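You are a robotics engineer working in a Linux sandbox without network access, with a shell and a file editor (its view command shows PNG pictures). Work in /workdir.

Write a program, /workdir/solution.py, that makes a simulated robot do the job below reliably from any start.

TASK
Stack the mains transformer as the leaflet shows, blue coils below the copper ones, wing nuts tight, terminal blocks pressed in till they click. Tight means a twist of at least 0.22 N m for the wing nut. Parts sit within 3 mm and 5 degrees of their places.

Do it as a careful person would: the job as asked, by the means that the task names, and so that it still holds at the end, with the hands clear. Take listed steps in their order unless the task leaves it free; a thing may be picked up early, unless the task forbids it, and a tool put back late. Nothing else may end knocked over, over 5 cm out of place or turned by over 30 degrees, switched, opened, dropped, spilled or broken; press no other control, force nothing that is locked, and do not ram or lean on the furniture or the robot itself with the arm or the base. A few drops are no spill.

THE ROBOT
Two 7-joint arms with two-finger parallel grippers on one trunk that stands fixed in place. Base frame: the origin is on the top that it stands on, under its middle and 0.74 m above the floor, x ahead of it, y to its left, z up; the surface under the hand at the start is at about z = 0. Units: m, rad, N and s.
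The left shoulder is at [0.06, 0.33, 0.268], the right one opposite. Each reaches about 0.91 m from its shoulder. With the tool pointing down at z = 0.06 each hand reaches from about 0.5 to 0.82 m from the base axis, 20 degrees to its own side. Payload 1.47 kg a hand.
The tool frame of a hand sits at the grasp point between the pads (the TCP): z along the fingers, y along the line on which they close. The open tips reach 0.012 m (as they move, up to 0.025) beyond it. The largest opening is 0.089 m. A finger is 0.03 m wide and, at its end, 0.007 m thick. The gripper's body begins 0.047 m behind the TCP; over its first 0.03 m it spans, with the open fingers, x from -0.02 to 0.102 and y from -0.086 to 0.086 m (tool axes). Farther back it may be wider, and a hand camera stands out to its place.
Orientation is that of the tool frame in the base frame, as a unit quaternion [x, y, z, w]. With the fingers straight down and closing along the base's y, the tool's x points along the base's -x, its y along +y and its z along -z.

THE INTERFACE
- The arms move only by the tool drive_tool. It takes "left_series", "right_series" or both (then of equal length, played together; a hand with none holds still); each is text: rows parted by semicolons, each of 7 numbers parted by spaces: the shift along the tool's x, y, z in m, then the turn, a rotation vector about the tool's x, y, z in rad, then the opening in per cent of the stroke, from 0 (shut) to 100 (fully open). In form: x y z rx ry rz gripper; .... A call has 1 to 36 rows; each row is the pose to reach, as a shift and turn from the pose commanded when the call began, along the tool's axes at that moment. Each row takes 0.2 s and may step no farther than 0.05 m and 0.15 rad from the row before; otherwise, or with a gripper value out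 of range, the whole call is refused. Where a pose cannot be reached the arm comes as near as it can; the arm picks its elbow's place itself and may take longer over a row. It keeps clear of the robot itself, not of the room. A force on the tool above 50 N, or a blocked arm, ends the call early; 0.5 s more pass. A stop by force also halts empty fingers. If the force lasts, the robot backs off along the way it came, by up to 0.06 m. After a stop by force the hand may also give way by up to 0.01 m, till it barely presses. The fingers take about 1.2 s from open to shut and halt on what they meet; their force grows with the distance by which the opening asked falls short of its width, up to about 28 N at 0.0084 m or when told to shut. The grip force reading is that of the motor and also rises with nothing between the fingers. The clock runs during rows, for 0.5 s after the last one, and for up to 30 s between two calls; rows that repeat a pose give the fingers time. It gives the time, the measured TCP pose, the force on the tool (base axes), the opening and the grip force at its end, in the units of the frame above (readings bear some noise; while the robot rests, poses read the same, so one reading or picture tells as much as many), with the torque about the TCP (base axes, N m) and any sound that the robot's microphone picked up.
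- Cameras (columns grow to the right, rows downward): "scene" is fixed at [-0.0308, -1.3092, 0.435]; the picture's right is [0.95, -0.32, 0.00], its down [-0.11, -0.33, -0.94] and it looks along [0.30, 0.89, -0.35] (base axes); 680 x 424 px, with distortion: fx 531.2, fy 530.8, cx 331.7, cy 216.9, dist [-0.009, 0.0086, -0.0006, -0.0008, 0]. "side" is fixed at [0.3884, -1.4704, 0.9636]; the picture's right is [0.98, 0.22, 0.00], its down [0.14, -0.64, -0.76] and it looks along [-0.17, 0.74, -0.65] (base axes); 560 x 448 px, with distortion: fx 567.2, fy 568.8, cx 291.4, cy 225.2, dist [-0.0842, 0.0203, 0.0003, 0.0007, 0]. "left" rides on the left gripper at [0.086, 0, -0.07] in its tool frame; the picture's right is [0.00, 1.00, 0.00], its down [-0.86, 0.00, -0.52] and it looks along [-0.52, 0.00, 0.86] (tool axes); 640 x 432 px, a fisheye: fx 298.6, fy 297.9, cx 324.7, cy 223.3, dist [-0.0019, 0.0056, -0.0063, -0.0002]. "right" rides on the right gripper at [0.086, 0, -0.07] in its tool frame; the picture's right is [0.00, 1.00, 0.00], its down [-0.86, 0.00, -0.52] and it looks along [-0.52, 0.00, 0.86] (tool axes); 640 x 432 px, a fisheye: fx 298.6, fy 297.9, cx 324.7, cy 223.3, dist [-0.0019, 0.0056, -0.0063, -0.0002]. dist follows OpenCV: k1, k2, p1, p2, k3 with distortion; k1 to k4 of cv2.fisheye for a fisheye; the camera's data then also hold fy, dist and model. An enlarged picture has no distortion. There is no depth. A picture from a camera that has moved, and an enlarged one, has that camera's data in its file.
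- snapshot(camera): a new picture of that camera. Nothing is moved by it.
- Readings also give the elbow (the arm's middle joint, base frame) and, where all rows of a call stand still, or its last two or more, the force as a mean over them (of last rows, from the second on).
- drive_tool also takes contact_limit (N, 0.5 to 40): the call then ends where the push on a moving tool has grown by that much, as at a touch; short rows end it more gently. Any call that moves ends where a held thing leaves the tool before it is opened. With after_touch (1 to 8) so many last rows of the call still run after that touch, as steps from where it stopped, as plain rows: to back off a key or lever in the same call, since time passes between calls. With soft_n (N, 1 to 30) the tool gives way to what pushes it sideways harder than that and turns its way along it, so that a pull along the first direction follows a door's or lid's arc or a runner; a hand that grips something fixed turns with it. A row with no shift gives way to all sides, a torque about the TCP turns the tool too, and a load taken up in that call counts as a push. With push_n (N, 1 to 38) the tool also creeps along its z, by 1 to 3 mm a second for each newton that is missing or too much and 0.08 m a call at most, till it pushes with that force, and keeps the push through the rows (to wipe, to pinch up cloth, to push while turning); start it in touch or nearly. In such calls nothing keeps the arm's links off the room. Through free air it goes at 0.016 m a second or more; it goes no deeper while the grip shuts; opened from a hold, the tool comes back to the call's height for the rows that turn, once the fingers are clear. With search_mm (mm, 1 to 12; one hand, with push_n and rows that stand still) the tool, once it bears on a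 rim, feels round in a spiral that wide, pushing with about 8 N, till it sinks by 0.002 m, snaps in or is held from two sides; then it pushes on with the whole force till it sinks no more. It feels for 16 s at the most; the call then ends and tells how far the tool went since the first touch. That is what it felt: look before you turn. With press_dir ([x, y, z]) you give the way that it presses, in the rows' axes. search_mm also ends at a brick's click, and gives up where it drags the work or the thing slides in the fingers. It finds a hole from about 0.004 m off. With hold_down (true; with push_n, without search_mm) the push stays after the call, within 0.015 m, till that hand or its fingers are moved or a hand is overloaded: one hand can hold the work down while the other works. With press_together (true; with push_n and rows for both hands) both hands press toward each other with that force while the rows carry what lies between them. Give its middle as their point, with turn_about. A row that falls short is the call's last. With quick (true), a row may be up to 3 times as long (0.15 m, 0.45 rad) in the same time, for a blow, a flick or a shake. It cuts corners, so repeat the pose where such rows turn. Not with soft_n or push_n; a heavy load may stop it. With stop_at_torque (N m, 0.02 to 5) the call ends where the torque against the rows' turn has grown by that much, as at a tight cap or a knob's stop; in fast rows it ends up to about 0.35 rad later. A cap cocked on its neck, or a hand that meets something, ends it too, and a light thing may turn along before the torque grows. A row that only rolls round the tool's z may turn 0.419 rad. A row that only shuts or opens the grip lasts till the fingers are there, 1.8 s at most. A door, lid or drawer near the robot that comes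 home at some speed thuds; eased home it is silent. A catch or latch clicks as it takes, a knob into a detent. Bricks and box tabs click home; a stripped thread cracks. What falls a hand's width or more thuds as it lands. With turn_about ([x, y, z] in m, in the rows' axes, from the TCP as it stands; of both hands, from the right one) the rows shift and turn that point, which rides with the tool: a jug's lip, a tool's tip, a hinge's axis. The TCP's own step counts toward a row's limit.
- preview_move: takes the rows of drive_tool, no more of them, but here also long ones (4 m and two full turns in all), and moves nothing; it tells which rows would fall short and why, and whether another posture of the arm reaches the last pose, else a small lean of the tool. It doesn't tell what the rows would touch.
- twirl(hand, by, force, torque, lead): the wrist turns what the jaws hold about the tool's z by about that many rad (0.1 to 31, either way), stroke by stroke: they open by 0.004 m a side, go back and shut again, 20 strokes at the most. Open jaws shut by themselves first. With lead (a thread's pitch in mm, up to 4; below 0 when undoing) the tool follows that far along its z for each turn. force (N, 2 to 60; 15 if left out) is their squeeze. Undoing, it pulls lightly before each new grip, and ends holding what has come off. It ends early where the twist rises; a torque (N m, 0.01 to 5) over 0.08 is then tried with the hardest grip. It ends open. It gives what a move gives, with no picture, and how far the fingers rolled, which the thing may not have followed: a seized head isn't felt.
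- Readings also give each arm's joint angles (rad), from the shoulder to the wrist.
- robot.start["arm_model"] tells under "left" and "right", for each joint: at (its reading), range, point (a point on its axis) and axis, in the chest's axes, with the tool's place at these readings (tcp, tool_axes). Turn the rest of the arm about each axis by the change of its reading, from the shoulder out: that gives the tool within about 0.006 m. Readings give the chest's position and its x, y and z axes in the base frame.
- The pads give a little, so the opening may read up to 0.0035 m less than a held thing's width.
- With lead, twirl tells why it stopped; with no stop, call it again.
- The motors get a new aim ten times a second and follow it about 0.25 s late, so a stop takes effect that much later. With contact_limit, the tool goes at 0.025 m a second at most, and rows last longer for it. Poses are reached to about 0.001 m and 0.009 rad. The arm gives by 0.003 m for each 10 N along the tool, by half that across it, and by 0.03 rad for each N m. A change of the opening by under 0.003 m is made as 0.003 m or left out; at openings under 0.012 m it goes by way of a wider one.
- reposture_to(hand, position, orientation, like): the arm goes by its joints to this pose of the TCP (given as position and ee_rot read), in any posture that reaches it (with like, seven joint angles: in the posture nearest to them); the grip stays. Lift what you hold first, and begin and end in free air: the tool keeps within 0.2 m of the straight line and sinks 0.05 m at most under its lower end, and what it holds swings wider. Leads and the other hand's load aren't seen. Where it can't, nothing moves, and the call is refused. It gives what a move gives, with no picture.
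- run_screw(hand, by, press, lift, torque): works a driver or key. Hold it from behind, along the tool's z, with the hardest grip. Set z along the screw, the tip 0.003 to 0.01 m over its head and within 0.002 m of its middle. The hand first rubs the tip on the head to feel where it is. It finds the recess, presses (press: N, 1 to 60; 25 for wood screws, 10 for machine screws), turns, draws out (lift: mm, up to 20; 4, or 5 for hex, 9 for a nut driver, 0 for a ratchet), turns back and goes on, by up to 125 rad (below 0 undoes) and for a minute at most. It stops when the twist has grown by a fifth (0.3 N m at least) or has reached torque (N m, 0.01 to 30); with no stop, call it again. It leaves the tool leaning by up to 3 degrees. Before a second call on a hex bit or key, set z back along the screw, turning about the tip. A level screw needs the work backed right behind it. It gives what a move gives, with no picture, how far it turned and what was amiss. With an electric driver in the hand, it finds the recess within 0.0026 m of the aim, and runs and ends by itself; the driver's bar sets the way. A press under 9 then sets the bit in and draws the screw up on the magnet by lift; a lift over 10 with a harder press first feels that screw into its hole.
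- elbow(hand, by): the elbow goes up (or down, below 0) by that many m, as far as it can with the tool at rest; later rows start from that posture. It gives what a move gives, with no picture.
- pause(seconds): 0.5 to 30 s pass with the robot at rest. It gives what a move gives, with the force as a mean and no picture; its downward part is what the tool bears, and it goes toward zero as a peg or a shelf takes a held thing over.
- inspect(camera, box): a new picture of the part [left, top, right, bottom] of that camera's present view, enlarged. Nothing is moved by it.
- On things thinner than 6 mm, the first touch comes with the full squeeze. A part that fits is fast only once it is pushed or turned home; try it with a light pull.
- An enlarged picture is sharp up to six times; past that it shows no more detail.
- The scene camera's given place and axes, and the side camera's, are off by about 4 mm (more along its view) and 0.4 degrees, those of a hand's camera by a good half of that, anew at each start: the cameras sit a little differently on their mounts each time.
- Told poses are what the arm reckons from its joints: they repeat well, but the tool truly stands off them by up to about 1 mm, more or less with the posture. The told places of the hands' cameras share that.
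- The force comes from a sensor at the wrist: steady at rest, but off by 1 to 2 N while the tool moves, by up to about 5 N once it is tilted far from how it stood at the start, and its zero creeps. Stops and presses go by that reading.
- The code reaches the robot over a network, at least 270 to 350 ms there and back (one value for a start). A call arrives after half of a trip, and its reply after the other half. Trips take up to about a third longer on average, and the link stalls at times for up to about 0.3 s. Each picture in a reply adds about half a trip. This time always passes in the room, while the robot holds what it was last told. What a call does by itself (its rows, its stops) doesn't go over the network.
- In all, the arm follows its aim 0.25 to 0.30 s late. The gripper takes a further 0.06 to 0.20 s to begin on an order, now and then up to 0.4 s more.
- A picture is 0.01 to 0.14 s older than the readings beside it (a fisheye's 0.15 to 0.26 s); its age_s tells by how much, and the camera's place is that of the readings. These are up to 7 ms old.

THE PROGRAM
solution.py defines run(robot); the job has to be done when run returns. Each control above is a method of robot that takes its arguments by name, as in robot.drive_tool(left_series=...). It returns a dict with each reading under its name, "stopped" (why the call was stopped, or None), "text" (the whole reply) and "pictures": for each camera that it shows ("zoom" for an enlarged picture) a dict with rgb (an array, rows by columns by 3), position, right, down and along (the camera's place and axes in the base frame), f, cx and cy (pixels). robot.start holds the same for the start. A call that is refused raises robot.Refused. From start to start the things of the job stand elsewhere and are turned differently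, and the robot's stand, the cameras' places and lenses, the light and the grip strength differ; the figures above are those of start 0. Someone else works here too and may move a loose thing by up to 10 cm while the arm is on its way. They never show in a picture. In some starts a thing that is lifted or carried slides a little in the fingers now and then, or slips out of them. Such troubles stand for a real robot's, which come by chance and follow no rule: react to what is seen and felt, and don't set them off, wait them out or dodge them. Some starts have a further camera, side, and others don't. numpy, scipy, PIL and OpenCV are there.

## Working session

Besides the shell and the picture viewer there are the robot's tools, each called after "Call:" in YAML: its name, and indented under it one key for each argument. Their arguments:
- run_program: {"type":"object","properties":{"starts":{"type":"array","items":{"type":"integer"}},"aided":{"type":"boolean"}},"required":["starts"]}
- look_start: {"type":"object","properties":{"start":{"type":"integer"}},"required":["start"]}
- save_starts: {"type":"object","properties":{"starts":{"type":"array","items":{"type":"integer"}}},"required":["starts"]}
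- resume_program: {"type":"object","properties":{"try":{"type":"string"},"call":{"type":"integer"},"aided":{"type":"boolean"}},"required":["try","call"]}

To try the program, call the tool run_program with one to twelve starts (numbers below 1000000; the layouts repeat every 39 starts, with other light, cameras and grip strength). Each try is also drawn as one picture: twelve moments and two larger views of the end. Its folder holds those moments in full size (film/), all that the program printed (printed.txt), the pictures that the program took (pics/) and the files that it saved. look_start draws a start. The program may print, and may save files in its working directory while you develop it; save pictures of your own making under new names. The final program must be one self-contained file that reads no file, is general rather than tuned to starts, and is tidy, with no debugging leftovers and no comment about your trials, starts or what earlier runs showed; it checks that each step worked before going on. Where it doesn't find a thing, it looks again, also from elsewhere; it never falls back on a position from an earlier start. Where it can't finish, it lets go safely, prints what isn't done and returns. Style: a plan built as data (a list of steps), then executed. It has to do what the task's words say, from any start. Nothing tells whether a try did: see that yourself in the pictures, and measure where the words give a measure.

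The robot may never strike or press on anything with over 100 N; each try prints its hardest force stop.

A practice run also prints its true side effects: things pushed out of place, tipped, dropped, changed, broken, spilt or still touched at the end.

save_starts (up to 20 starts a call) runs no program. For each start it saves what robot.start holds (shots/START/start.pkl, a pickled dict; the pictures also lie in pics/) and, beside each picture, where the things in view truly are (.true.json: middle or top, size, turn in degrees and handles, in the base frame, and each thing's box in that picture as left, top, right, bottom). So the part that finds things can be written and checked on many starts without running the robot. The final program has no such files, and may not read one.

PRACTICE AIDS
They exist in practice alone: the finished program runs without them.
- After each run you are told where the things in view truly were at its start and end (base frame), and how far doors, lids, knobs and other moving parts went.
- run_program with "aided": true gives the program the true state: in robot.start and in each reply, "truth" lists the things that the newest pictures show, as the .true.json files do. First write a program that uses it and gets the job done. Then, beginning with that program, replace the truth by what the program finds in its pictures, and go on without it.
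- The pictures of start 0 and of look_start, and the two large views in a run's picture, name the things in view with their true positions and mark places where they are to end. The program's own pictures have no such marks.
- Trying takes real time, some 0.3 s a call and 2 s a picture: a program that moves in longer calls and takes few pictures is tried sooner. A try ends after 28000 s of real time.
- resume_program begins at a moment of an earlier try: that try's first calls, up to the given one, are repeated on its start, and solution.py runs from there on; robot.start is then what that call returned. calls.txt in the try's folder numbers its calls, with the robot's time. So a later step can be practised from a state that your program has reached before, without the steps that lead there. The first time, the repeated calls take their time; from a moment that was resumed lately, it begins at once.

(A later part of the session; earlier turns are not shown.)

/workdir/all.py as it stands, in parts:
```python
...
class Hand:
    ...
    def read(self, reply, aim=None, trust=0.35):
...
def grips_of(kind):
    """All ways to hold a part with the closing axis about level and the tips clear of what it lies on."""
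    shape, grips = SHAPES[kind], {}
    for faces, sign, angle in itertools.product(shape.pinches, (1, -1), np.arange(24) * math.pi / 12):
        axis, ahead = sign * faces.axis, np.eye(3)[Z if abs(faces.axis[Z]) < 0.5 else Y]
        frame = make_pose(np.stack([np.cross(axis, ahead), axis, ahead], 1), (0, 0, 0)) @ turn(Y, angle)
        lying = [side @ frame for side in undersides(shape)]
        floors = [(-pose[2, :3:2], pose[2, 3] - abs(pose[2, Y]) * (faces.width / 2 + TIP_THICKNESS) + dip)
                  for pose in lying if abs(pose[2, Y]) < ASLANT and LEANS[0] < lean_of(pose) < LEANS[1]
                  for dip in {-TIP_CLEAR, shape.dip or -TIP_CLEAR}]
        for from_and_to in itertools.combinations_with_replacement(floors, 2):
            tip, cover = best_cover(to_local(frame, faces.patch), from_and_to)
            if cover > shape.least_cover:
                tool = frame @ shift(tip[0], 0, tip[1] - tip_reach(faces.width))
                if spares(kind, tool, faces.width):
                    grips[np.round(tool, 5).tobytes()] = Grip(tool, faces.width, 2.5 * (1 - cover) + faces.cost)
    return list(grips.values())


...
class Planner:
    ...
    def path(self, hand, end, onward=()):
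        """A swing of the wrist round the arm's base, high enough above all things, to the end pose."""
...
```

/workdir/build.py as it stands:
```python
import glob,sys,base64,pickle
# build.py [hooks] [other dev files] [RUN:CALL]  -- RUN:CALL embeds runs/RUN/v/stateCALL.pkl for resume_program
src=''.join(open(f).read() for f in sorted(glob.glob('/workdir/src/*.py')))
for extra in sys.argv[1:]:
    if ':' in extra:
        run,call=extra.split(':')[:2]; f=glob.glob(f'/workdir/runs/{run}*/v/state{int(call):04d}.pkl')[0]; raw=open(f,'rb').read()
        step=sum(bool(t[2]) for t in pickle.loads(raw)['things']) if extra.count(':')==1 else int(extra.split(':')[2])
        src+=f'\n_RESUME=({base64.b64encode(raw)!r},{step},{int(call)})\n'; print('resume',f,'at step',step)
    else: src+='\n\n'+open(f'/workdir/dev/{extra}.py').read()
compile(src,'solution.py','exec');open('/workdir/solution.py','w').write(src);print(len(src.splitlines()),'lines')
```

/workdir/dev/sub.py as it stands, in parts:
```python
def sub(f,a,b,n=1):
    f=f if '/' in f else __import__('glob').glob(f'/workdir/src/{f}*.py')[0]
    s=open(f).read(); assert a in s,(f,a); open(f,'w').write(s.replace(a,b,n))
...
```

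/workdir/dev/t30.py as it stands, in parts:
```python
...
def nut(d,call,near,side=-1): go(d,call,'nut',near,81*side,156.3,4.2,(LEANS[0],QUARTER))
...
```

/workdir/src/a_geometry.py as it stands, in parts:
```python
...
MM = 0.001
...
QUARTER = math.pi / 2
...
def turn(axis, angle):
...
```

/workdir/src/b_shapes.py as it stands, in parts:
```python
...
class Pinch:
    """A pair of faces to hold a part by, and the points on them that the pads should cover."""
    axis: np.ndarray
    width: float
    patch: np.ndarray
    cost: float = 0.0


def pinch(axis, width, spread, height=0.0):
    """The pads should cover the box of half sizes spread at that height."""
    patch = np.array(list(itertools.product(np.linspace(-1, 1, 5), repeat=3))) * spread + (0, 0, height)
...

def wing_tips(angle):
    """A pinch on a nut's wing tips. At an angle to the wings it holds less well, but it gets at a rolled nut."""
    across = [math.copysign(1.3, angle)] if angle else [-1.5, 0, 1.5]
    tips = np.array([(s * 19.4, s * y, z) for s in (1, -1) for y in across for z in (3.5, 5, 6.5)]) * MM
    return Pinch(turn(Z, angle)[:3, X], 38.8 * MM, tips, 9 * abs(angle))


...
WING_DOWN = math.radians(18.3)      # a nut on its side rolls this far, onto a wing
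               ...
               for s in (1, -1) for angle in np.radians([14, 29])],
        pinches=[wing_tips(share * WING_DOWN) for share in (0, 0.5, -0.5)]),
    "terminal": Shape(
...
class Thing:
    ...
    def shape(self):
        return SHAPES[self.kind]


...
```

```bash
cd /workdir && sed -n 301,560p src/g_worker.py; cat dev/hooks.py
```

```text
                raise Trouble(f"the {hand.load.kind} is not seen in the fingers")
            if holder:
                picture, others = self.seat_picture(leg), self.bench.besides(holder)
                if len(picture.visible_edges(holder.shape, holder.pose, others)) > 40 and (
                        support(holder.shape, holder.pose, [picture], others) < 0.2):
                    raise Moved(f"the {holder.kind} has moved")
                self.measure_holder(holder, [*leg.views, picture])
            change = to_twist(inverse(expected) @ inverse(seat.place) @ hand.load.pose)
            if np.linalg.norm(change * (1, 1, 1, 0.03, 0.03, 0.03)) < 1.2 * MM:
                return

    def enter(self, hand, seat):
        """Starts the load over or into its holder, feeling round where it bears on the rim."""
        started = max(seat.rise - 6 * MM, hand.load.shape.dip)
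        for x, y in FEELERS:
            tool = shift(x, y) @ seat.place @ inverse(hand.in_hand)
            if x or y:
                hand.follow([raised(tool, seat.rise + 2 * MM)])
            if hand.sink(raised(tool, started), 6, 1 * MM) < 1.7 * MM:
                return tool
        hand.rise(LOOK_HEIGHT / 2)
        raise Trouble(f"the {hand.load.kind} does not fit onto the {seat.holder.kind}")

    def put(self, leg):
        """Lowers the load into its seat. Where the finger tips touch first, it is let go from there."""
        hand, seat, thing = leg.hand, leg.seat, leg.thing
        self.align(leg)
        tool = self.enter(hand, seat) if seat.rise > 6 * MM else seat.place @ inverse(hand.in_hand)
        if seat.rise > 12 * MM or not seat.holder:
            hand.sink(raised(tool, 5 * MM), 7, 4 * MM)
        short = hand.sink(raised(tool, -1.5 * MM), 3, 1 * MM) - 1.5 * MM
        tips = moved_balls(tool, tip_balls(hand.opening))
        overhang = max(floor_of(thing.shape, seat.place) - (tips[:, 2] - tips[:, 3]).min(), 0)
        if seat.holder and short > 3 * MM + overhang * (not thing.shape.spins):
            raise Trouble(f"the {thing.kind} stops short of its seat")
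        self.let_go(leg)
        if not (leg.last and thing.shape.spins):
            if not self.look_at(hand, thing) or leg.last and not seat.holds(thing):
                raise Lost(f"the {thing.kind} is not seen where it was put")

    @staticmethod
    def let_go(leg):
        hand = leg.hand
        hand.load, leg.thing.pose = None, leg.seat.settled(leg.thing.shape)
        width = max(leg.grip.width, hand.opening)
        hand.set_fingers(width + 2 * LET_GO_ROOM)
        hand.rise(leg.seat.rise + LOOK_HEIGHT / 2)
        hand.set_fingers(width + 4 * FINGER_ROOM)

    @staticmethod
    def free(hand):
        """Opens the fingers that have lost their load, and lifts them clear of what they may have closed on."""
        if hand.load:
            hand.load = None
            hand.set_fingers(max(hand.opening + 2 * LET_GO_ROOM, hand.empty + 2 * FINGER_ROOM))
            with contextlib.suppress(Blocked, OutOfReach):
                hand.rise(np.clip(STUD_TOP * MM + 0.03 - hand.pose[2, 3], 2 * MM, LOOK_HEIGHT))

    def tighten(self, nut, seat, snug=False):
        """Runs a nut down with the hand that is at ease there; if that is hindered, the hands take turns."""
        for hand in self.planner.hands_for(seat.place) * 2:
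            try:
                self.calibrate(hand)
                return self.run_down(hand, nut, seat, snug)
            except (Blocked, OutOfReach) as trouble:
                print(f"{trouble}; trying again")
                hand.set_fingers(WING_ROOM)
        raise GiveUp("no hand can turn the nut")

    def run_down(self, hand, nut, seat, snug):
        """Turns a nut by its wings, half a turn at a time, until it is down and bears the twist."""
        bearing = polar(seat.place, hand.arm.base)[1]
        hand.asked = WING_ROOM
        self.travel(hand, raised(self.over_wings(nut, nut.pose[:3, 3], bearing), LOOK_HEIGHT / 2))
        self.measure_nut(hand, nut, seat)
        axis, tight = nut.pose[:3, 3], False
        for stroke in range(STROKES_A_NUT):
            starting = nut.pose[2, 3] > seat.place[2, 3] - 1.2 * PITCH
            grasp = self.over_wings(nut, axis, bearing)
            hand.follow([shift(*grasp[:3, 3] - hand.aim[:3, 3]) @ hand.aim])
            hand.roll(axis, wrapped(heading_of(hand.aim) - bearing) - wrapped(heading_of(grasp) - bearing), FAST_ROLL)
            hand.set_fingers(0)
            angle, sunk = wrapped(heading_of(grasp) - bearing) + STROKE_END, 0.0
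            if starting:
                snug = hand.roll(axis, angle, FAST_ROLL, push_n=4 + min(stroke // 3, 5), stop_at_torque=0.15)
            elif not snug:
                sunk = PITCH * angle / (2 * math.pi)
                snug = hand.roll(axis, angle, FAST_ROLL, sunk, stop_at_torque=0.12)
            if snug and nut.pose[2, 3] > NUT_DOWN + 2.5 * MM:
                hand.roll(axis, wrapped(heading_of(hand.aim) - bearing) - STROKE_END, FAST_ROLL / 2)
            elif snug:
                tight = self.twist(hand, axis)
            nut.pose = shift(*axis[:2], nut.pose[2, 3] - sunk * (not snug)) @ turn(Z, heading_of(hand.pose))
            force = hand.force
            hand.set_fingers(WING_ROOM)
            axis = axis + 0.1 * MM * (force - hand.force)
            if starting or snug or stroke % 3 == 0:
                self.measure_nut(hand, nut, seat)
            if tight:
                break
            snug = False
        hand.rise(LOOK_HEIGHT / 2)
        if not tight:
            raise GiveUp("the nut does not come tight")

    @staticmethod
    def twist(hand, axis):
        """Turns on in small steps, and tells whether the twist has come up to TIGHT."""
        for _ in range(12):
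            hand.roll(axis, 0.08, 0.04)
            if hand.torque[Z] > TIGHT:
                return True
        return False

    @staticmethod
    def over_wings(nut, axis, bearing):
        """The tool pose for pinching the wings' faces that leaves the wrist most room to turn on."""
        ahead = (math.atan2(nut.pose[1, 0], nut.pose[0, 0]) - bearing + STROKE_END - 0.5) % math.pi + 0.5
        return tool_pose((*axis[:2], nut.pose[2, 3] + WINGS_BELOW_TCP), bearing - STROKE_END + ahead)

    def measure_nut(self, hand, nut, seat):
        """Fits the nut on its stud; as its wings may lie in any direction, that is searched if need be."""
        picture = hand.zoom(nut.pose[:3, 3], 0.06)
        if not any(self.measure(nut, [picture], ON_STUD, spans) for spans in (
                (0, 0, 3.6 * MM, 0, 0, 0.3), (2.4 * MM, 2.4 * MM, 6 * MM, 0, 0, QUARTER))) or (
                gap_between(nut.pose, seat.place) > 4 * MM):
            hand.rise(LOOK_HEIGHT / 2)
            raise Lost("the nut is not on its stud")

    def plug(self, leg):
        """Feels the terminal's pegs into their holes and presses until it clicks."""
        hand, seat, thing = leg.hand, leg.seat, leg.thing
        self.align(leg)
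        hand.heard = ""
        hand.lower(seat.place @ inverse(hand.in_hand), 2, 0.5 * MM)
        hand.drive([hand.aim] * 3, push_n=CLICK_PUSH, search_mm=4)
        if not hand.clicked:
            if not self.measure_load(hand) or np.linalg.norm((thing.pose - seat.place)[:3, 3]) > 3.5 * MM:
                raise Trouble("the terminal's pegs did not find their holes")
        self.let_go(leg)
        if not hand.clicked:
            above = tool_pose(seat.place[:3, 3], heading_of(hand.pose)) @ shift(z=-tip_reach(0) - 9 * MM)
            hand.asked = 0
            hand.follow([raised(above, 25 * MM), raised(above, 10 * MM)])
            hand.lower(above, 3, 1 * MM)
            hand.drive([hand.aim] * 8, push_n=CLICK_PUSH + 6)
            hand.rise(LOOK_HEIGHT / 2)
        if not hand.clicked:
            raise Trouble("the terminal did not click")

    # ---- a step from start to end

    def deliver(self, leg, finish):
        """Brings the load into the leg's seat, or else sets it down for a new grip; tells whether it is fitted."""
        hand = leg.hand
        for attempt in range(5):
            try:
                if attempt:
                    self.view_holder(leg)
                else:
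                    hand.rise(40 * MM)
                (finish if leg.last else Worker.put)(self, leg)
                return leg.last
            except Trouble as trouble:
                if isinstance(trouble, (Lost, GiveUp)) or not hand.load:
                    raise
                print(f"{trouble}; trying again")
                depth = (leg.seat.place - hand.load.pose)[2, 3] + leg.seat.rise
                if gap_between(hand.load.pose, leg.seat.place) < 0.02:
                    with contextlib.suppress(Blocked, OutOfReach):
                        hand.rise(max(depth + LOOK_HEIGHT / 2, 2 * MM))
                if attempt or isinstance(trouble, (Blocked, OutOfReach)):
                    self.planner.failed += [(hand, leg.end)] * 2
                    leg = self.planner.way_out(leg)
        raise GiveUp(f"the {hand.load.kind} cannot be set down")

    def put_right(self, views):
        """Looks at the parts that merely stand on the stack, and puts back one that has been nudged."""
        for thing, seat in list(self.bench.fitted.items()):
            if not seat.rise:
                seen = self.measure(thing, views, STANDING, (7 * MM, 7 * MM, 0, 0, 0, 0.15))
                if not (seen and seat.holds(thing)):
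                    del self.bench.fitted[thing]
                    if not seen:
                        self.find_again(thing)
                    self.fit(thing.kind, seat, Worker.put)
                    raise Replan(f"the {thing.kind} had to be put right")

    def fit(self, kind, seat, finish):
        """Brings a part of the kind to the seat, with stops on the way where needed."""
        bench = self.bench
        loose = bench.loose(kind) or [self.seek(kind, seat.place)]
        thing = min(loose, key=lambda each: gap_between(each.pose, seat.place))
        for _ in range(LEGS_A_PART):
            try:
                if finish is Worker.plug or not seat.holds(thing):
                    leg = self.planner.first_leg(thing, seat)
                    target = leg.end
                    self.calibrate(leg.hand)
                    self.view_holder(leg)
                    if leg.last and kind == "bar":
                        self.put_right(leg.views)
                    target = leg.start
                    self.take(leg)
                    if not self.deliver(leg, finish):
                        continue
                if thing.shape.spins:
                    self.tighten(thing, seat)
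                break
            except Lost as trouble:
                print(f"{trouble}; looking for it")
                for hand in self.hands.values():
                    self.free(hand)
                thing = self.find_again(thing)
            except Trouble as trouble:
                if isinstance(trouble, GiveUp) or leg.hand.load:
                    raise
                print(f"{trouble}; trying again")
                if not isinstance(trouble, Replan):
                    self.planner.failed.append((leg.hand, target))
                if isinstance(trouble, BadGrip):
                    self.planner.failed += [(hand, target) for hand in self.hands.values()]
                if isinstance(trouble, Moved):
                    with contextlib.suppress(Moved):
                        self.measure_holder(leg.seat.holder, self.look_wide(leg.seat.holder.pose), 0.11)
        else:
            raise GiveUp(f"the {kind} did not get to its place")
        bench.fitted[thing] = seat

    def retighten(self):
        """Tries the nuts again, since tightening one may ease the other."""
        for nut, seat in self.bench.fitted.items():
            if nut.kind == "nut":
                self.tighten(nut, seat, snug=True)

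    def withdraw(self):
        """Sets down what is still held, and takes the hands out of the way."""
        for hand in self.hands.values():
            with contextlib.suppress(Trouble, self.robot.Refused):
                if hand.load:
                    hand.lower(raised(hand.aim, -hand.load.pose[2, 3]), 3, 4 * MM)
                    hand.load = None
                    hand.set_fingers(hand.opening + 2 * FINGER_ROOM)
                    hand.rise(LOOK_HEIGHT)
            with contextlib.suppress(Trouble, self.robot.Refused):
                self.park(hand)


# ---- dev hooks
import time as _time, pickle as _pickle, traceback as _tb, os as _os
_LOG=open('log.txt','w'); _T0=_time.time(); _ST={'calls':0,'clock':0,'n':0,'truth':None}
np.set_printoptions(suppress=True,precision=2,linewidth=200)
_os.makedirs('v',exist_ok=True)
def log(*a):
    _LOG.write('[%d %.0f %.0fs] '%(_ST['calls'],_ST['clock'],_time.time()-_T0)+' '.join(str(x) for x in a)+'\n');_LOG.flush()
def _d(T):
    return '(%.1f %.1f %.1f y%.1f t%.1f)'%(*(T[:3,3]*1e3),math.degrees(math.atan2(T[1,0],T[0,0])),math.degrees(math.acos(min(1,np.abs(T[2,:3]).max()))))
def _tool(T):
    return '(%.1f %.1f %.1f h%.0f l%.0f)'%(*(T[:3,3]*1e3),math.degrees(math.atan2(T[0,1],-T[1,1])),math.degrees(lean_of(T)))
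class _Robot:
    def __init__(s,r): s._r=r; s.start=r.start; s.Refused=r.Refused
    def __getattr__(s,n):
        f=getattr(s._r,n)
        def g(**k):
            _ST['calls']+=1
            try: r=f(**k)
            except s._r.Refused as e:
                log('REFUSED',n,e);raise
            _ST['clock']=r.get('clock',_ST['clock'])
            if 'truth' in r and r['truth']: _ST['truth']=r['truth']
            if n=='preview_move':
                if 'fall short' in r['text']: log('  preview:',r['text'][:40]+' ... '+r['text'][-170:].replace('\n',' '))
            elif n not in('inspect','snapshot'):
                h=k.get('hand') or ('left' if 'left_series' in k else 'right')
                T=make_pose(Rotation.from_quat(r[h+'_ee_rot']).as_matrix(),r[h+'_position'])
                opt={a:b for a,b in k.items() if 'series' not in a and a not in('like','orientation','position')}
                rows=k[h+'_series'].count(';')+1 if h+'_series' in k else ''
                ex={a:b for a,b in r.items() if a not in s.start and 'joints allow' not in a and a!='truth' and 'mean force' not in a and not a.startswith('stopped')}
                log('   .',n[:5],h[0],rows,opt or '',_tool(T),'op %.1f'%(r[h+'_opening']*1e3),'g%.0f'%r[h+'_gripper_force'],'F',r[h+'_ft_force'],'Tz',r[h+'_wrist_torque'][2],'Q'+','.join('%.1f'%q for q in r[h+'_joint angles'])+' e%.0f'%(r[h+'_elbow'][2]*100),(r['stopped'] or '').replace('the force on the tool changed by as much as was asked; the commanded pose now lies on the row','contact').replace(' hand)',')')[:110],ex or '')
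            return r
        return g
def _wrap(cls,name,before=None,after=None):
    f=getattr(cls,name,None)
    if f is None: return
    def g(*a,**k):
        c=before(*a,**k) if before else None
        try: r=f(*a,**k)
        except Trouble as e:
            if not hasattr(e,'seen'): e.seen=1; log('TROUBLE in',name,':',e)
            raise
        if after: after(r,c,*a,**k)
        return r
    setattr(cls,name,g)
def _draw(pic,thing,pose,others):
    im=(255*(pic.image/255)**.8).astype(np.uint8).copy()
    e=pic.visible_edges(thing.shape,pose,others)
    for u in pic.project(to_world(pose,e[:,:3])): cv2.circle(im,(int(u[0]*16),int(u[1]*16)),20,(255,0,255),-1,cv2.LINE_AA,4)
    return im
def _keep(pic):
    ok,jpg=cv2.imencode('.jpg',pic.data['rgb'],[1,95])
    return dict({k:v for k,v in pic.data.items() if k!='rgb'},jpg=jpg,tool=pic.tool,opening=pic.opening,mount=pic.hand.mount_error,in_hand=pic.hand.in_hand)
def _measured(r,c,w,thing,pictures,*a,**k):
    _ST['n']+=1;n=_ST['n'];others=w.bench.besides(thing)
    D=thing.pose[:3,3]-c[:3,3]
    log('  measure#%d'%n,thing.kind,r,'s%.2f'%thing.score,_d(thing.pose),'moved',D*1e3,'%.1fdeg'%math.degrees(angle_between(c,thing.pose)))
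    _pickle.dump(dict(kind=thing.kind,before=c,after=thing.pose,args=a,kw=k,pics=[_keep(p) for p in pictures],others=[(t.kind,t.pose) for t in others],load=[i for i,t in enumerate(others) if t is pictures[0].hand.load]),open('v/%03d.pkl'%n,'wb'))
_wrap(Worker,'measure',lambda w,t,*a,**k:t.pose,_measured)
_fit_load=fit_load
def fit_load(shape,gripped,picture,others):
    pose,score,slid=r=_fit_load(shape,gripped,picture,others);_ST['n']+=1;n=_ST['n'];kind=picture.hand.load.kind;t=picture.tool
    log('  LOAD#%d'%n,kind,'SLID' if slid else 'held','s%.2f'%score,(pose-gripped)[:3,3]@t[:3,:3]*1e3,np.degrees(to_twist(inverse(t)@pose@inverse(gripped)@t)[3:]))
    _pickle.dump(dict(kind=kind,before=gripped,after=pose,pics=[_keep(picture)],others=[(t.kind,t.pose) for t in others]),open('v/%03d.pkl'%n,'wb'))
    return r
_wrap(Planner,'first_leg',lambda *a:_time.time(),lambda r,c,p,t,s:log('LEG',t.kind,_d(t.pose),r.hand.name,'w%.0f'%(r.grip.width*1e3),_tool(t.pose@r.grip.tool),'->',_tool(r.seat.place@r.grip.tool),'last' if r.last else 'stop','%.1fs'%(_time.time()-c)))
_wrap(Worker,'calibrate',lambda w,h:h.calibrated,lambda r,c,w,h:c or log('CALIBRATED',h.name,h.calibrated,to_twist(h.mount_error)*1e3))
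_wrap(Bench,'find',None,lambda r,c,b,kind,*a,**k:log('FIND',kind,['%s %.2f'%(_d(t.pose),t.score) for t in r]))
for _n in('take','put','travel','swing','align','fit','straighten','seek','plug','screw','deliver','measure_holder','withdraw','tighten','run_down','measure_nut'):
    _wrap(Worker,_n,lambda *a,_n=_n,**k:log(' >',_n) if _n in('put','straighten','seek','plug','screw','withdraw','tighten') else None)
def _near_truth(thing):
    ts=[t for t in (_ST['truth'] or []) if isinstance(t,dict) and 'centre' in t]
    t=min(ts,key=lambda t:np.linalg.norm(np.array(t['centre'])-thing.pose[:3,3]),default=None)
    return t and (t['name'],t['centre'])
def _located(r,c,b,kind,guess,pictures):
    _ST['n']+=1;n=_ST['n']
    log('LOCATE#%d'%n,kind,'guess',_d(guess),'->',_d(r.pose),'slant %.0f s%.2f'%(math.degrees(slant_of(r.shape,r.pose)),r.score),len(pictures),'views %.0fs'%(_time.time()-c),_near_truth(r))
    _pickle.dump(dict(kind=kind,before=guess,after=r.pose,pics=[_keep(p) for p in pictures],others=[(t.kind,t.pose) for t in b.things]),open('v/%03d.pkl'%n,'wb'))
_wrap(Bench,'locate',lambda *a:_time.time(),_located)
def _searching(b,kind,near,pictures):
    _ST['n']+=1;n=_ST['n'];log('SEARCH#%d'%n,kind,near[:3,3]*1e3,len(pictures),'views')
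    _pickle.dump(dict(kind=kind,before=near,after=near,pics=[_keep(p) for p in pictures],others=[(t.kind,t.pose) for t in b.things]),open('v/%03d.pkl'%n,'wb'))
_wrap(Bench,'guesses',_searching,lambda r,*a:log('  GUESSES',['%.0f %.0f %.0f s%.2f'%(*t.pose[:3,3]*1e3,t.score) for t in r[:4]]))
_wrap(Planner,'retreat',None,lambda r,*a:log('RETREAT',len(r)))
_W={}
_wrap(Worker,'__init__',None,lambda r,c,w,*a:_W.update(w=w))
def _save_state(*a,**k):
    w=_W['w'];b=w.bench
    _pickle.dump(dict(things=[(t.kind,t.pose,(b.fitted[t].pose,b.fitted[t].holder.kind) if t in b.fitted else False,{k:v for k,v in vars(t).items() if k not in('kind','pose')}) for t in b.things],area=b.area,room=b.room.pose,mount={n:(h.mount_error,h.calibrated) for n,h in w.hands.items()},parked=[h.name for h in w.parked],start={k:v for k,v in w.robot.start.items() if k in('arm_model','chest axes','chest position')},hands={n:(h.aim,h.asked) for n,h in w.hands.items()}),open('v/state%04d.pkl'%_ST['calls'],'wb'))
_wrap(Planner,'first_leg',_save_state)
def _restore(w,blob):
    import base64
    st=_pickle.loads(base64.b64decode(blob));b=w.bench;b.things=[]
    for k,p,f,x in st['things']:
        t=Thing(k,p);vars(t).update(x);b.things.append(t)
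        if f:b.fitted[t]=f
    for t,f in b.fitted.items(): b.fitted[t]=Seat(shift(z=t.level),b.things[1]) if f is True else Seat(f[0],b.of_kind(f[1])[0])
    b.area=st['area'];b.room.pose=st['room']
    for n,(m,c) in st['mount'].items(): w.hands[n].mount_error,w.hands[n].calibrated=m,c
    w.parked={w.hands[n] for n in st['parked']}
    for n,(a,o) in st.get('hands',{}).items(): w.hands[n].aim,w.hands[n].asked=a,o
_run=run
_RESUME=None
def run(robot):
    robot=_Robot(robot)
    if _RESUME:
        import base64
        blob,step,call=_RESUME; st=_pickle.loads(base64.b64decode(blob)); _ST['calls']=call
        print('resumed with',sorted(k for k in robot.start if 'left' not in k and 'right' not in k),list(robot.start['pictures']))
        robot.start=dict(robot.start); 
        for k,v in st.get('start',{}).items(): robot.start.setdefault(k,v)
        robot.start['pictures']=dict(robot.start.get('pictures') or {})
        for n in('left','right'):
            if n not in robot.start['pictures']: robot.start['pictures'][n]=robot.snapshot(camera=n)['pictures'][n]
        PLAN[:]=[('restore',lambda w:_restore(w,blob))]+PLAN[1+step+(step>16):]
    try: _run(robot)
    except Exception:
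        log(_tb.format_exc());print(_tb.format_exc()[-300:])
    _save_state();log('END')
```

```bash
cd /workdir && cat dev/sub.py dev/t30.py dev/pl.py && python3 - <<'E'
import sys; sys.path.insert(0,'dev')
from sub import *
sub('b','''    cost: float = 0.0


def pinch(''','''    cost: float = 0.0
    angles: tuple = tuple(np.arange(24) * math.pi / 12)     # round the axis, from which the hand may come


def pinch(''')
sub('b','''def wing_tips(angle):
    """A pinch on a nut's wing tips. At an angle to the wings it holds less well, but it gets at a rolled nut."""
    across = [math.copysign(1.3, angle)] if angle else [-1.5, 0, 1.5]
    tips = np.array([(s * 19.4, s * y, z) for s in (1, -1) for y in across for z in (3.5, 5, 6.5)]) * MM
    return Pinch(turn(Z, angle)[:3, X], 38.8 * MM, tips, 9 * abs(angle))
''','''def wing_pinches():
    """Pinches on a nut's wing tips. Those at an angle to the wings hold less well, but get at a rolled nut."""
    def tips(*across):
        return np.array([(s * 19.4, s * y, z) for s in (1, -1) for y in across for z in (3.5, 5, 6.5)]) * MM

    askew = [Pinch(turn(Z, side * 0.7 * WING_DOWN)[:3, X], 38.8 * MM, tips(side * 1.3), 1.5, (QUARTER, -QUARTER))
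             for side in (1, -1)]
    return [Pinch(np.eye(3)[X], 38.8 * MM, tips(-1.5, 0, 1.5)), *askew]
''')
sub('b','pinches=[wing_tips(share * WING_DOWN) for share in (0, 0.5, -0.5)]),','pinches=wing_pinches()),')
sub('f','''    for faces, sign, angle in itertools.product(shape.pinches, (1, -1), np.arange(24) * math.pi / 12):
''','''    for faces, sign, angle in ((faces, *way) for faces in shape.pinches
                               for way in itertools.product((1, -1), faces.angles)):
''')
E
cat dev/t44.py; python3 build.py; python3 dev/t44.py | head -60
```

```text
def sub(f,a,b,n=1):
    f=f if '/' in f else __import__('glob').glob(f'/workdir/src/{f}*.py')[0]
    s=open(f).read(); assert a in s,(f,a); open(f,'w').write(s.replace(a,b,n))
def cut(f,a,z,b):
    "replace from the start of a up to (not including) z"
    f=f if '/' in f else __import__('glob').glob(f'/workdir/src/{f}*.py')[0]
    s=open(f).read(); i=s.index(a); j=s.index(z,i+1) if z else len(s); open(f,'w').write(s[:i]+b+s[j:])
exec(open('/workdir/dev/pl.py').read())
def go(d,call,kind,near,x,z,rise,leans=LEANS):
    p,st=planner(d,call);core=p.bench.of_kind('core')[0]
    t=min(p.bench.loose(kind),key=lambda t:np.hypot(*(t.pose[:2,3]-near)));t0=time.time()
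    try:
        l=p.first_leg(t,Seat(shift(x*MM,0,z*MM),core,rise*MM,leans));print(d,kind,desc(t.pose),l.hand.name,tl(l.start),tl(l.end),'last' if l.last else 'stop up%.0f'%math.degrees(math.acos(l.seat.place[2,2])),'w%.0f'%(l.grip.width*1e3),'rough'*l.grip.rough,'%.1f'%l.grip.cost,'%.0fs'%(time.time()-t0),flush=True)
    except Trouble as e: print(d,kind,e,'%.0fs'%(time.time()-t0))
def nut(d,call,near,side=-1): go(d,call,'nut',near,81*side,156.3,4.2,(LEANS[0],QUARTER))
if __name__=='__main__':
    import cProfile,pstats
    cProfile.run("nut('039_start1',587,(.163,-.48))",'/tmp/prof');pstats.Stats('/tmp/prof').sort_stats('cumtime').print_stats(14)
exec(open('/workdir/dev/off.py').read())
class OH:
    def __init__(s,name,start):
        s.name=name;s.arm=Arm(start["arm_model"][name], make_pose(np.transpose(start["chest axes"]), start["chest position"]));s.calibrated=True;s.load=None
def planner(d,call=None):
    f=sorted(glob.glob(f'/workdir/runs/{d}/v/state*.pkl'))[-1] if call is None else f'/workdir/runs/{d}/v/state{call:04d}.pkl'
    st=pickle.load(open(f,'rb'));b=Bench();b.things=[]
    for k,p,f,x in st['things']:
        t=Thing(k,p);b.things.append(t)
        if f:b.fitted[t]=f
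    for t,f in b.fitted.items(): b.fitted[t]=Seat(f[0],b.of_kind(f[1])[0])
    b.area=st['area'];b.room.pose=st['room']
    return Planner(b,[OH(n,st['start']) for n in('right','left')]),st
def tl(T): return '(%.1f %.1f %.1f h%.0f l%.0f)'%(*(T[:3,3]*1e3),math.degrees(math.atan2(T[0,1],-T[1,1])),math.degrees(lean_of(T)))
def why(p,hand,thing,pose,g,placing=False,rise=0):
    tool=pose@g.tool;j,c=hand.arm.solve(tool[None]);out=[tl(tool),'ik %.1f'%c[0],'up %.1f'%hand.arm.solve(raised(tool,.07)[None])[1][0],np.round(j[0],1)]
    for nm,balls in(('hand',moved_balls(tool,hand_balls(g.width+.012))),('link',hand.arm.link_balls(j)[0])):
        r=[(o.kind,round(1e3*min(clearance(balls+np.r_[0,0,h,0],[o]) for h in(0,.035,.07)))) for o in p.bench.obstacles(hand,thing)]
        out+=[nm,[x for x in r if x[1]<3]]
    return out
exec(open('/workdir/dev/pl.py').read())
import time
for k in ('nut','spacer','sleeve','terminal','washer','bar','yoke','blue coil'):
    t=time.time();g=grips_of(k);print(k,len(g),'%.1fs'%(time.time()-t),end='; ')
S=SHAPES['nut']
for nm,side in [('side',S.rests[0].pose),('rolled',S.rests[1].pose)]:
    print('\n',nm)
    for g in grips_of('nut'):
        T=side@g.tool
        if abs(T[2,1])<ASLANT and LEANS[0]<lean_of(T)<LEANS[1]:
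            b=moved_balls(T,tip_balls(g.width));low=(b[:,2]-b[:,3]).min()
            if low>0 and (nm=='rolled' or g.cost<1.4): print('  h%.0f l%.0f tilt%.0f c%.2f z%.1f low%.1f'%(np.degrees(heading_of(T)),np.degrees(lean_of(T)),np.degrees(T[2,1]),g.cost,T[2,3]*1e3,low*1e3),end=';')
2392 lines
nut 218 0.3s; spacer 80 0.1s; sleeve 1104 2.3s; terminal 276 0.4s; washer 384 0.6s; bar 56 0.1s; yoke 112 0.2s; blue coil 112 0.3s; 
 side
  h90 l-30 tilt0 c0.07 z29.9 low1.6;  h90 l-30 tilt0 c0.68 z29.7 low1.3;  h90 l-30 tilt0 c0.03 z29.5 low1.1;  h90 l-15 tilt0 c0.96 z28.5 low1.3;  h90 l-15 tilt0 c0.00 z28.2 low1.0;  h90 l-0 tilt0 c0.32 z28.3 low4.0;  h90 l-0 tilt0 c1.19 z30.3 low6.0;  h90 l-0 tilt0 c0.00 z27.3 low3.0;  h90 l15 tilt0 c0.34 z30.7 low3.5;  h90 l15 tilt0 c1.24 z32.4 low5.2;  h90 l15 tilt0 c0.00 z28.2 low1.0;  h90 l30 tilt0 c0.31 z31.1 low2.7;  h90 l30 tilt0 c1.09 z32.9 low4.6;  h90 l30 tilt0 c0.03 z29.5 low1.1;  h90 l45 tilt0 c0.08 z28.9 low1.2;  h90 l60 tilt0 c0.07 z26.4 low1.3;  h90 l60 tilt0 c0.68 z26.6 low1.4;  h90 l60 tilt0 c0.05 z26.3 low1.2;  h-90 l-30 tilt0 c0.03 z29.5 low1.1;  h-90 l-15 tilt0 c0.00 z28.2 low1.0;  h-90 l-0 tilt0 c0.00 z27.3 low3.0;  h-90 l15 tilt0 c0.96 z28.5 low1.3;  h-90 l15 tilt0 c0.00 z28.2 low1.0;  h-90 l30 tilt0 c0.07 z29.9 low1.6;  h-90 l30 tilt0 c0.68 z29.7 low1.3;  h-90 l30 tilt0 c0.03 z29.5 low1.1;  h-90 l45 tilt0 c0.10 z28.4 low0.7;  h-90 l45 tilt0 c0.83 z31.2 low3.5;  h-90 l45 tilt0 c0.11 z29.1 low1.4;  h-90 l45 tilt0 c0.08 z28.9 low1.2;  h-90 l60 tilt0 c0.30 z27.7 low2.5;  h-90 l60 tilt0 c1.13 z29.4 low4.3;  h-90 l60 tilt0 c0.05 z26.3 low1.2;
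 rolled
  h90 l-0 tilt5 c2.77 z27.4 low0.9;  h-90 l0 tilt-5 c2.77 z27.4 low0.9;
```

```bash
cd /workdir && cat dev/nutexp.py | head -80; cat > /tmp/a.py <<'E'
exec(open('/workdir/dev/t30.py').read().split("if __name__")[0])
nut('039_start18',688,(0.216,-0.402))
nut('039_start18',579,(0.18,-0.268))
nut('039_start15',532,(0.2,0.0),1)
nut('039_start8',605,(0.2,0.0))
nut('039_start1',587,(.163,-.48))
nut('039_start5',430,(0.2,0.0),1)
E
python3 /tmp/a.py
```

```text
# ---- dev: nut grip experiment
ASLANT=0.23
def _variant(deg,cover=0.1):
    S=SHAPES['nut'];keep=S.pinches,S.least_cover
    S.pinches=[wing_tips(s*math.radians(deg)) for s in ((1,-1) if deg else (1,))];S.least_cover=cover
    g=grips_of.__wrapped__('nut');S.pinches,S.least_cover=keep
    return [replace(x,cost=x.cost-9*math.radians(deg)+(1 if deg else 0)) for x in g]
def _state(t):
    up=t.pose[2,:3]
    return 'upright' if up[2]>.9 else 'tip' if up[2]<-.3 else 'rolled' if abs(up[0])>.2 else 'side'
def _exp(w):
    p=w.planner;S=SHAPES['nut'];V={d:_variant(d) for d in(0,6,9.15,12.3)};V[18.3]=_variant(18.3)
    nut=min(w.bench.loose('nut'),key=lambda t:p.costs(t,[t.pose],False,grips=V[0]).min()+3*(t.pose[2,3]>.012))
    side=[S.rests[0].pose];k=0
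    for trial in range(26):
        st=_state(nut)
        try:
            if st=='rolled':
                d=(9.15,6,12.3,9.15,9.15,6,12.3)[k%7];target=side if k%3 else S.tilts[1::2];k+=1
            elif st=='side': d=0;target=S.tilts[::2] if trial%2 else side
            else: d=0;target=side
            grips=V[d]
            if st=='rolled': grips=[g for g in grips if abs(lean_of(nut.pose@g.tool))<(.05 if k%7!=4 else .3) and (k%7!=4 or abs(lean_of(nut.pose@g.tool))>.2)] or grips
            start=p.costs(nut,[nut.pose],False,grips=grips)[0];best=None
            for tg in(target,side,standing_poses(S)):
                for spot in itertools.islice(w.bench.free_spots(nut,np.array([.33,np.clip(nut.pose[1,3],-.45,.3)])),2):
                    group=[Seat(spot@turn(Z,j*math.pi/6)@s) for s in tg for j in range(12)]
                    c=start+p.costs(nut,[s.place for s in group],True,grips=grips)
                    if np.isfinite(c.min()):
                        c+=np.minimum(p.costs(nut,[s.settled(S) for s in group],False).min((1,2)),20)[:,None,None]
                        i,h,g=np.unravel_index(c.argmin(),c.shape)
                        if best is None or c.min()<best[0]: best=(c.min(),Leg(nut,p.hands[h],grips[g],group[i],False))
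                if best: break
            leg=best[1] if best else p.out_of_corner(nut,Seat(shift(.33,nut.pose[1,3])))
            hand=leg.hand;w.calibrate(hand)
            tag='EXP %s a%.0f l%.0f>%.0f up%.0f c%.1f'%(st,d,math.degrees(lean_of(leg.start)),math.degrees(lean_of(leg.end)),math.degrees(math.acos(leg.seat.place[2,2])),leg.grip.cost)
            ops=[];w.take(leg);ops.append('dz%.1f'%((hand.pose-leg.start)[2,3]*1e3));ops.append('%.1f'%(hand.opening*1e3))
            hand.rise(40*MM);ops.append('%.1f'%(hand.opening*1e3))
            hand.read(w.robot.pause(seconds=15),hand.aim,0);hand.check_load({'stopped':None});ops.append('%.1f'%(hand.opening*1e3))
            w.put(leg);log(tag,*ops,'->',_state(nut),'%.0fmm'%(gap_between(nut.pose,leg.seat.place)*1e3))
        except Replan as e: continue
        except Trouble as e:
            log(tag,*ops,'FAIL',e)
            for h in w.hands.values(): w.free(h)
            if isinstance(e,Lost): nut=w.find_again(nut)
PLAN[1:]=[('exp',_exp)]
039_start18 nut 215.8 -402.2 8.0 yaw -32.3 right (220.8 -404.0 35.1 h-0 l-30) (421.7 -242.8 35.1 h90 l-30) stop up90 w30 rough 8.1 8s
039_start18 nut 215.8 -402.2 8.0 yaw -32.3 right (220.8 -404.0 35.1 h-0 l-30) (421.7 -242.8 35.1 h90 l-30) stop up90 w30 rough 8.1 8s
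039_start15 nut 231.5 -287.7 18.0 yaw -75.8 left (223.9 -289.7 38.2 h14 l-15) (133.2 49.0 28.2 h-30 l-15) stop up90 w39  0.0 6s
039_start8 nut 244.7 -363.5 8.0 yaw 105.1 right (250.4 -361.9 29.5 h15 l-30) (385.0 7.4 162.4 h126 l60) last w39  0.0 1s
039_start1 nut 162.9 -480.4 8.0 yaw -95.1 right (158.8 -480.0 29.5 h-5 l-30) (497.9 -409.3 29.5 h-60 l-30) stop up90 w39  0.0 5s
039_start5 nut 214.0 -269.3 8.0 yaw 11.2 right (216.3 -280.9 28.9 h101 l45) (446.3 -39.7 33.3 h60 l-16) stop up29 w39  0.1 3s
```

```bash
cd /workdir && python3 build.py hooks
```

```text
2513 lines
```

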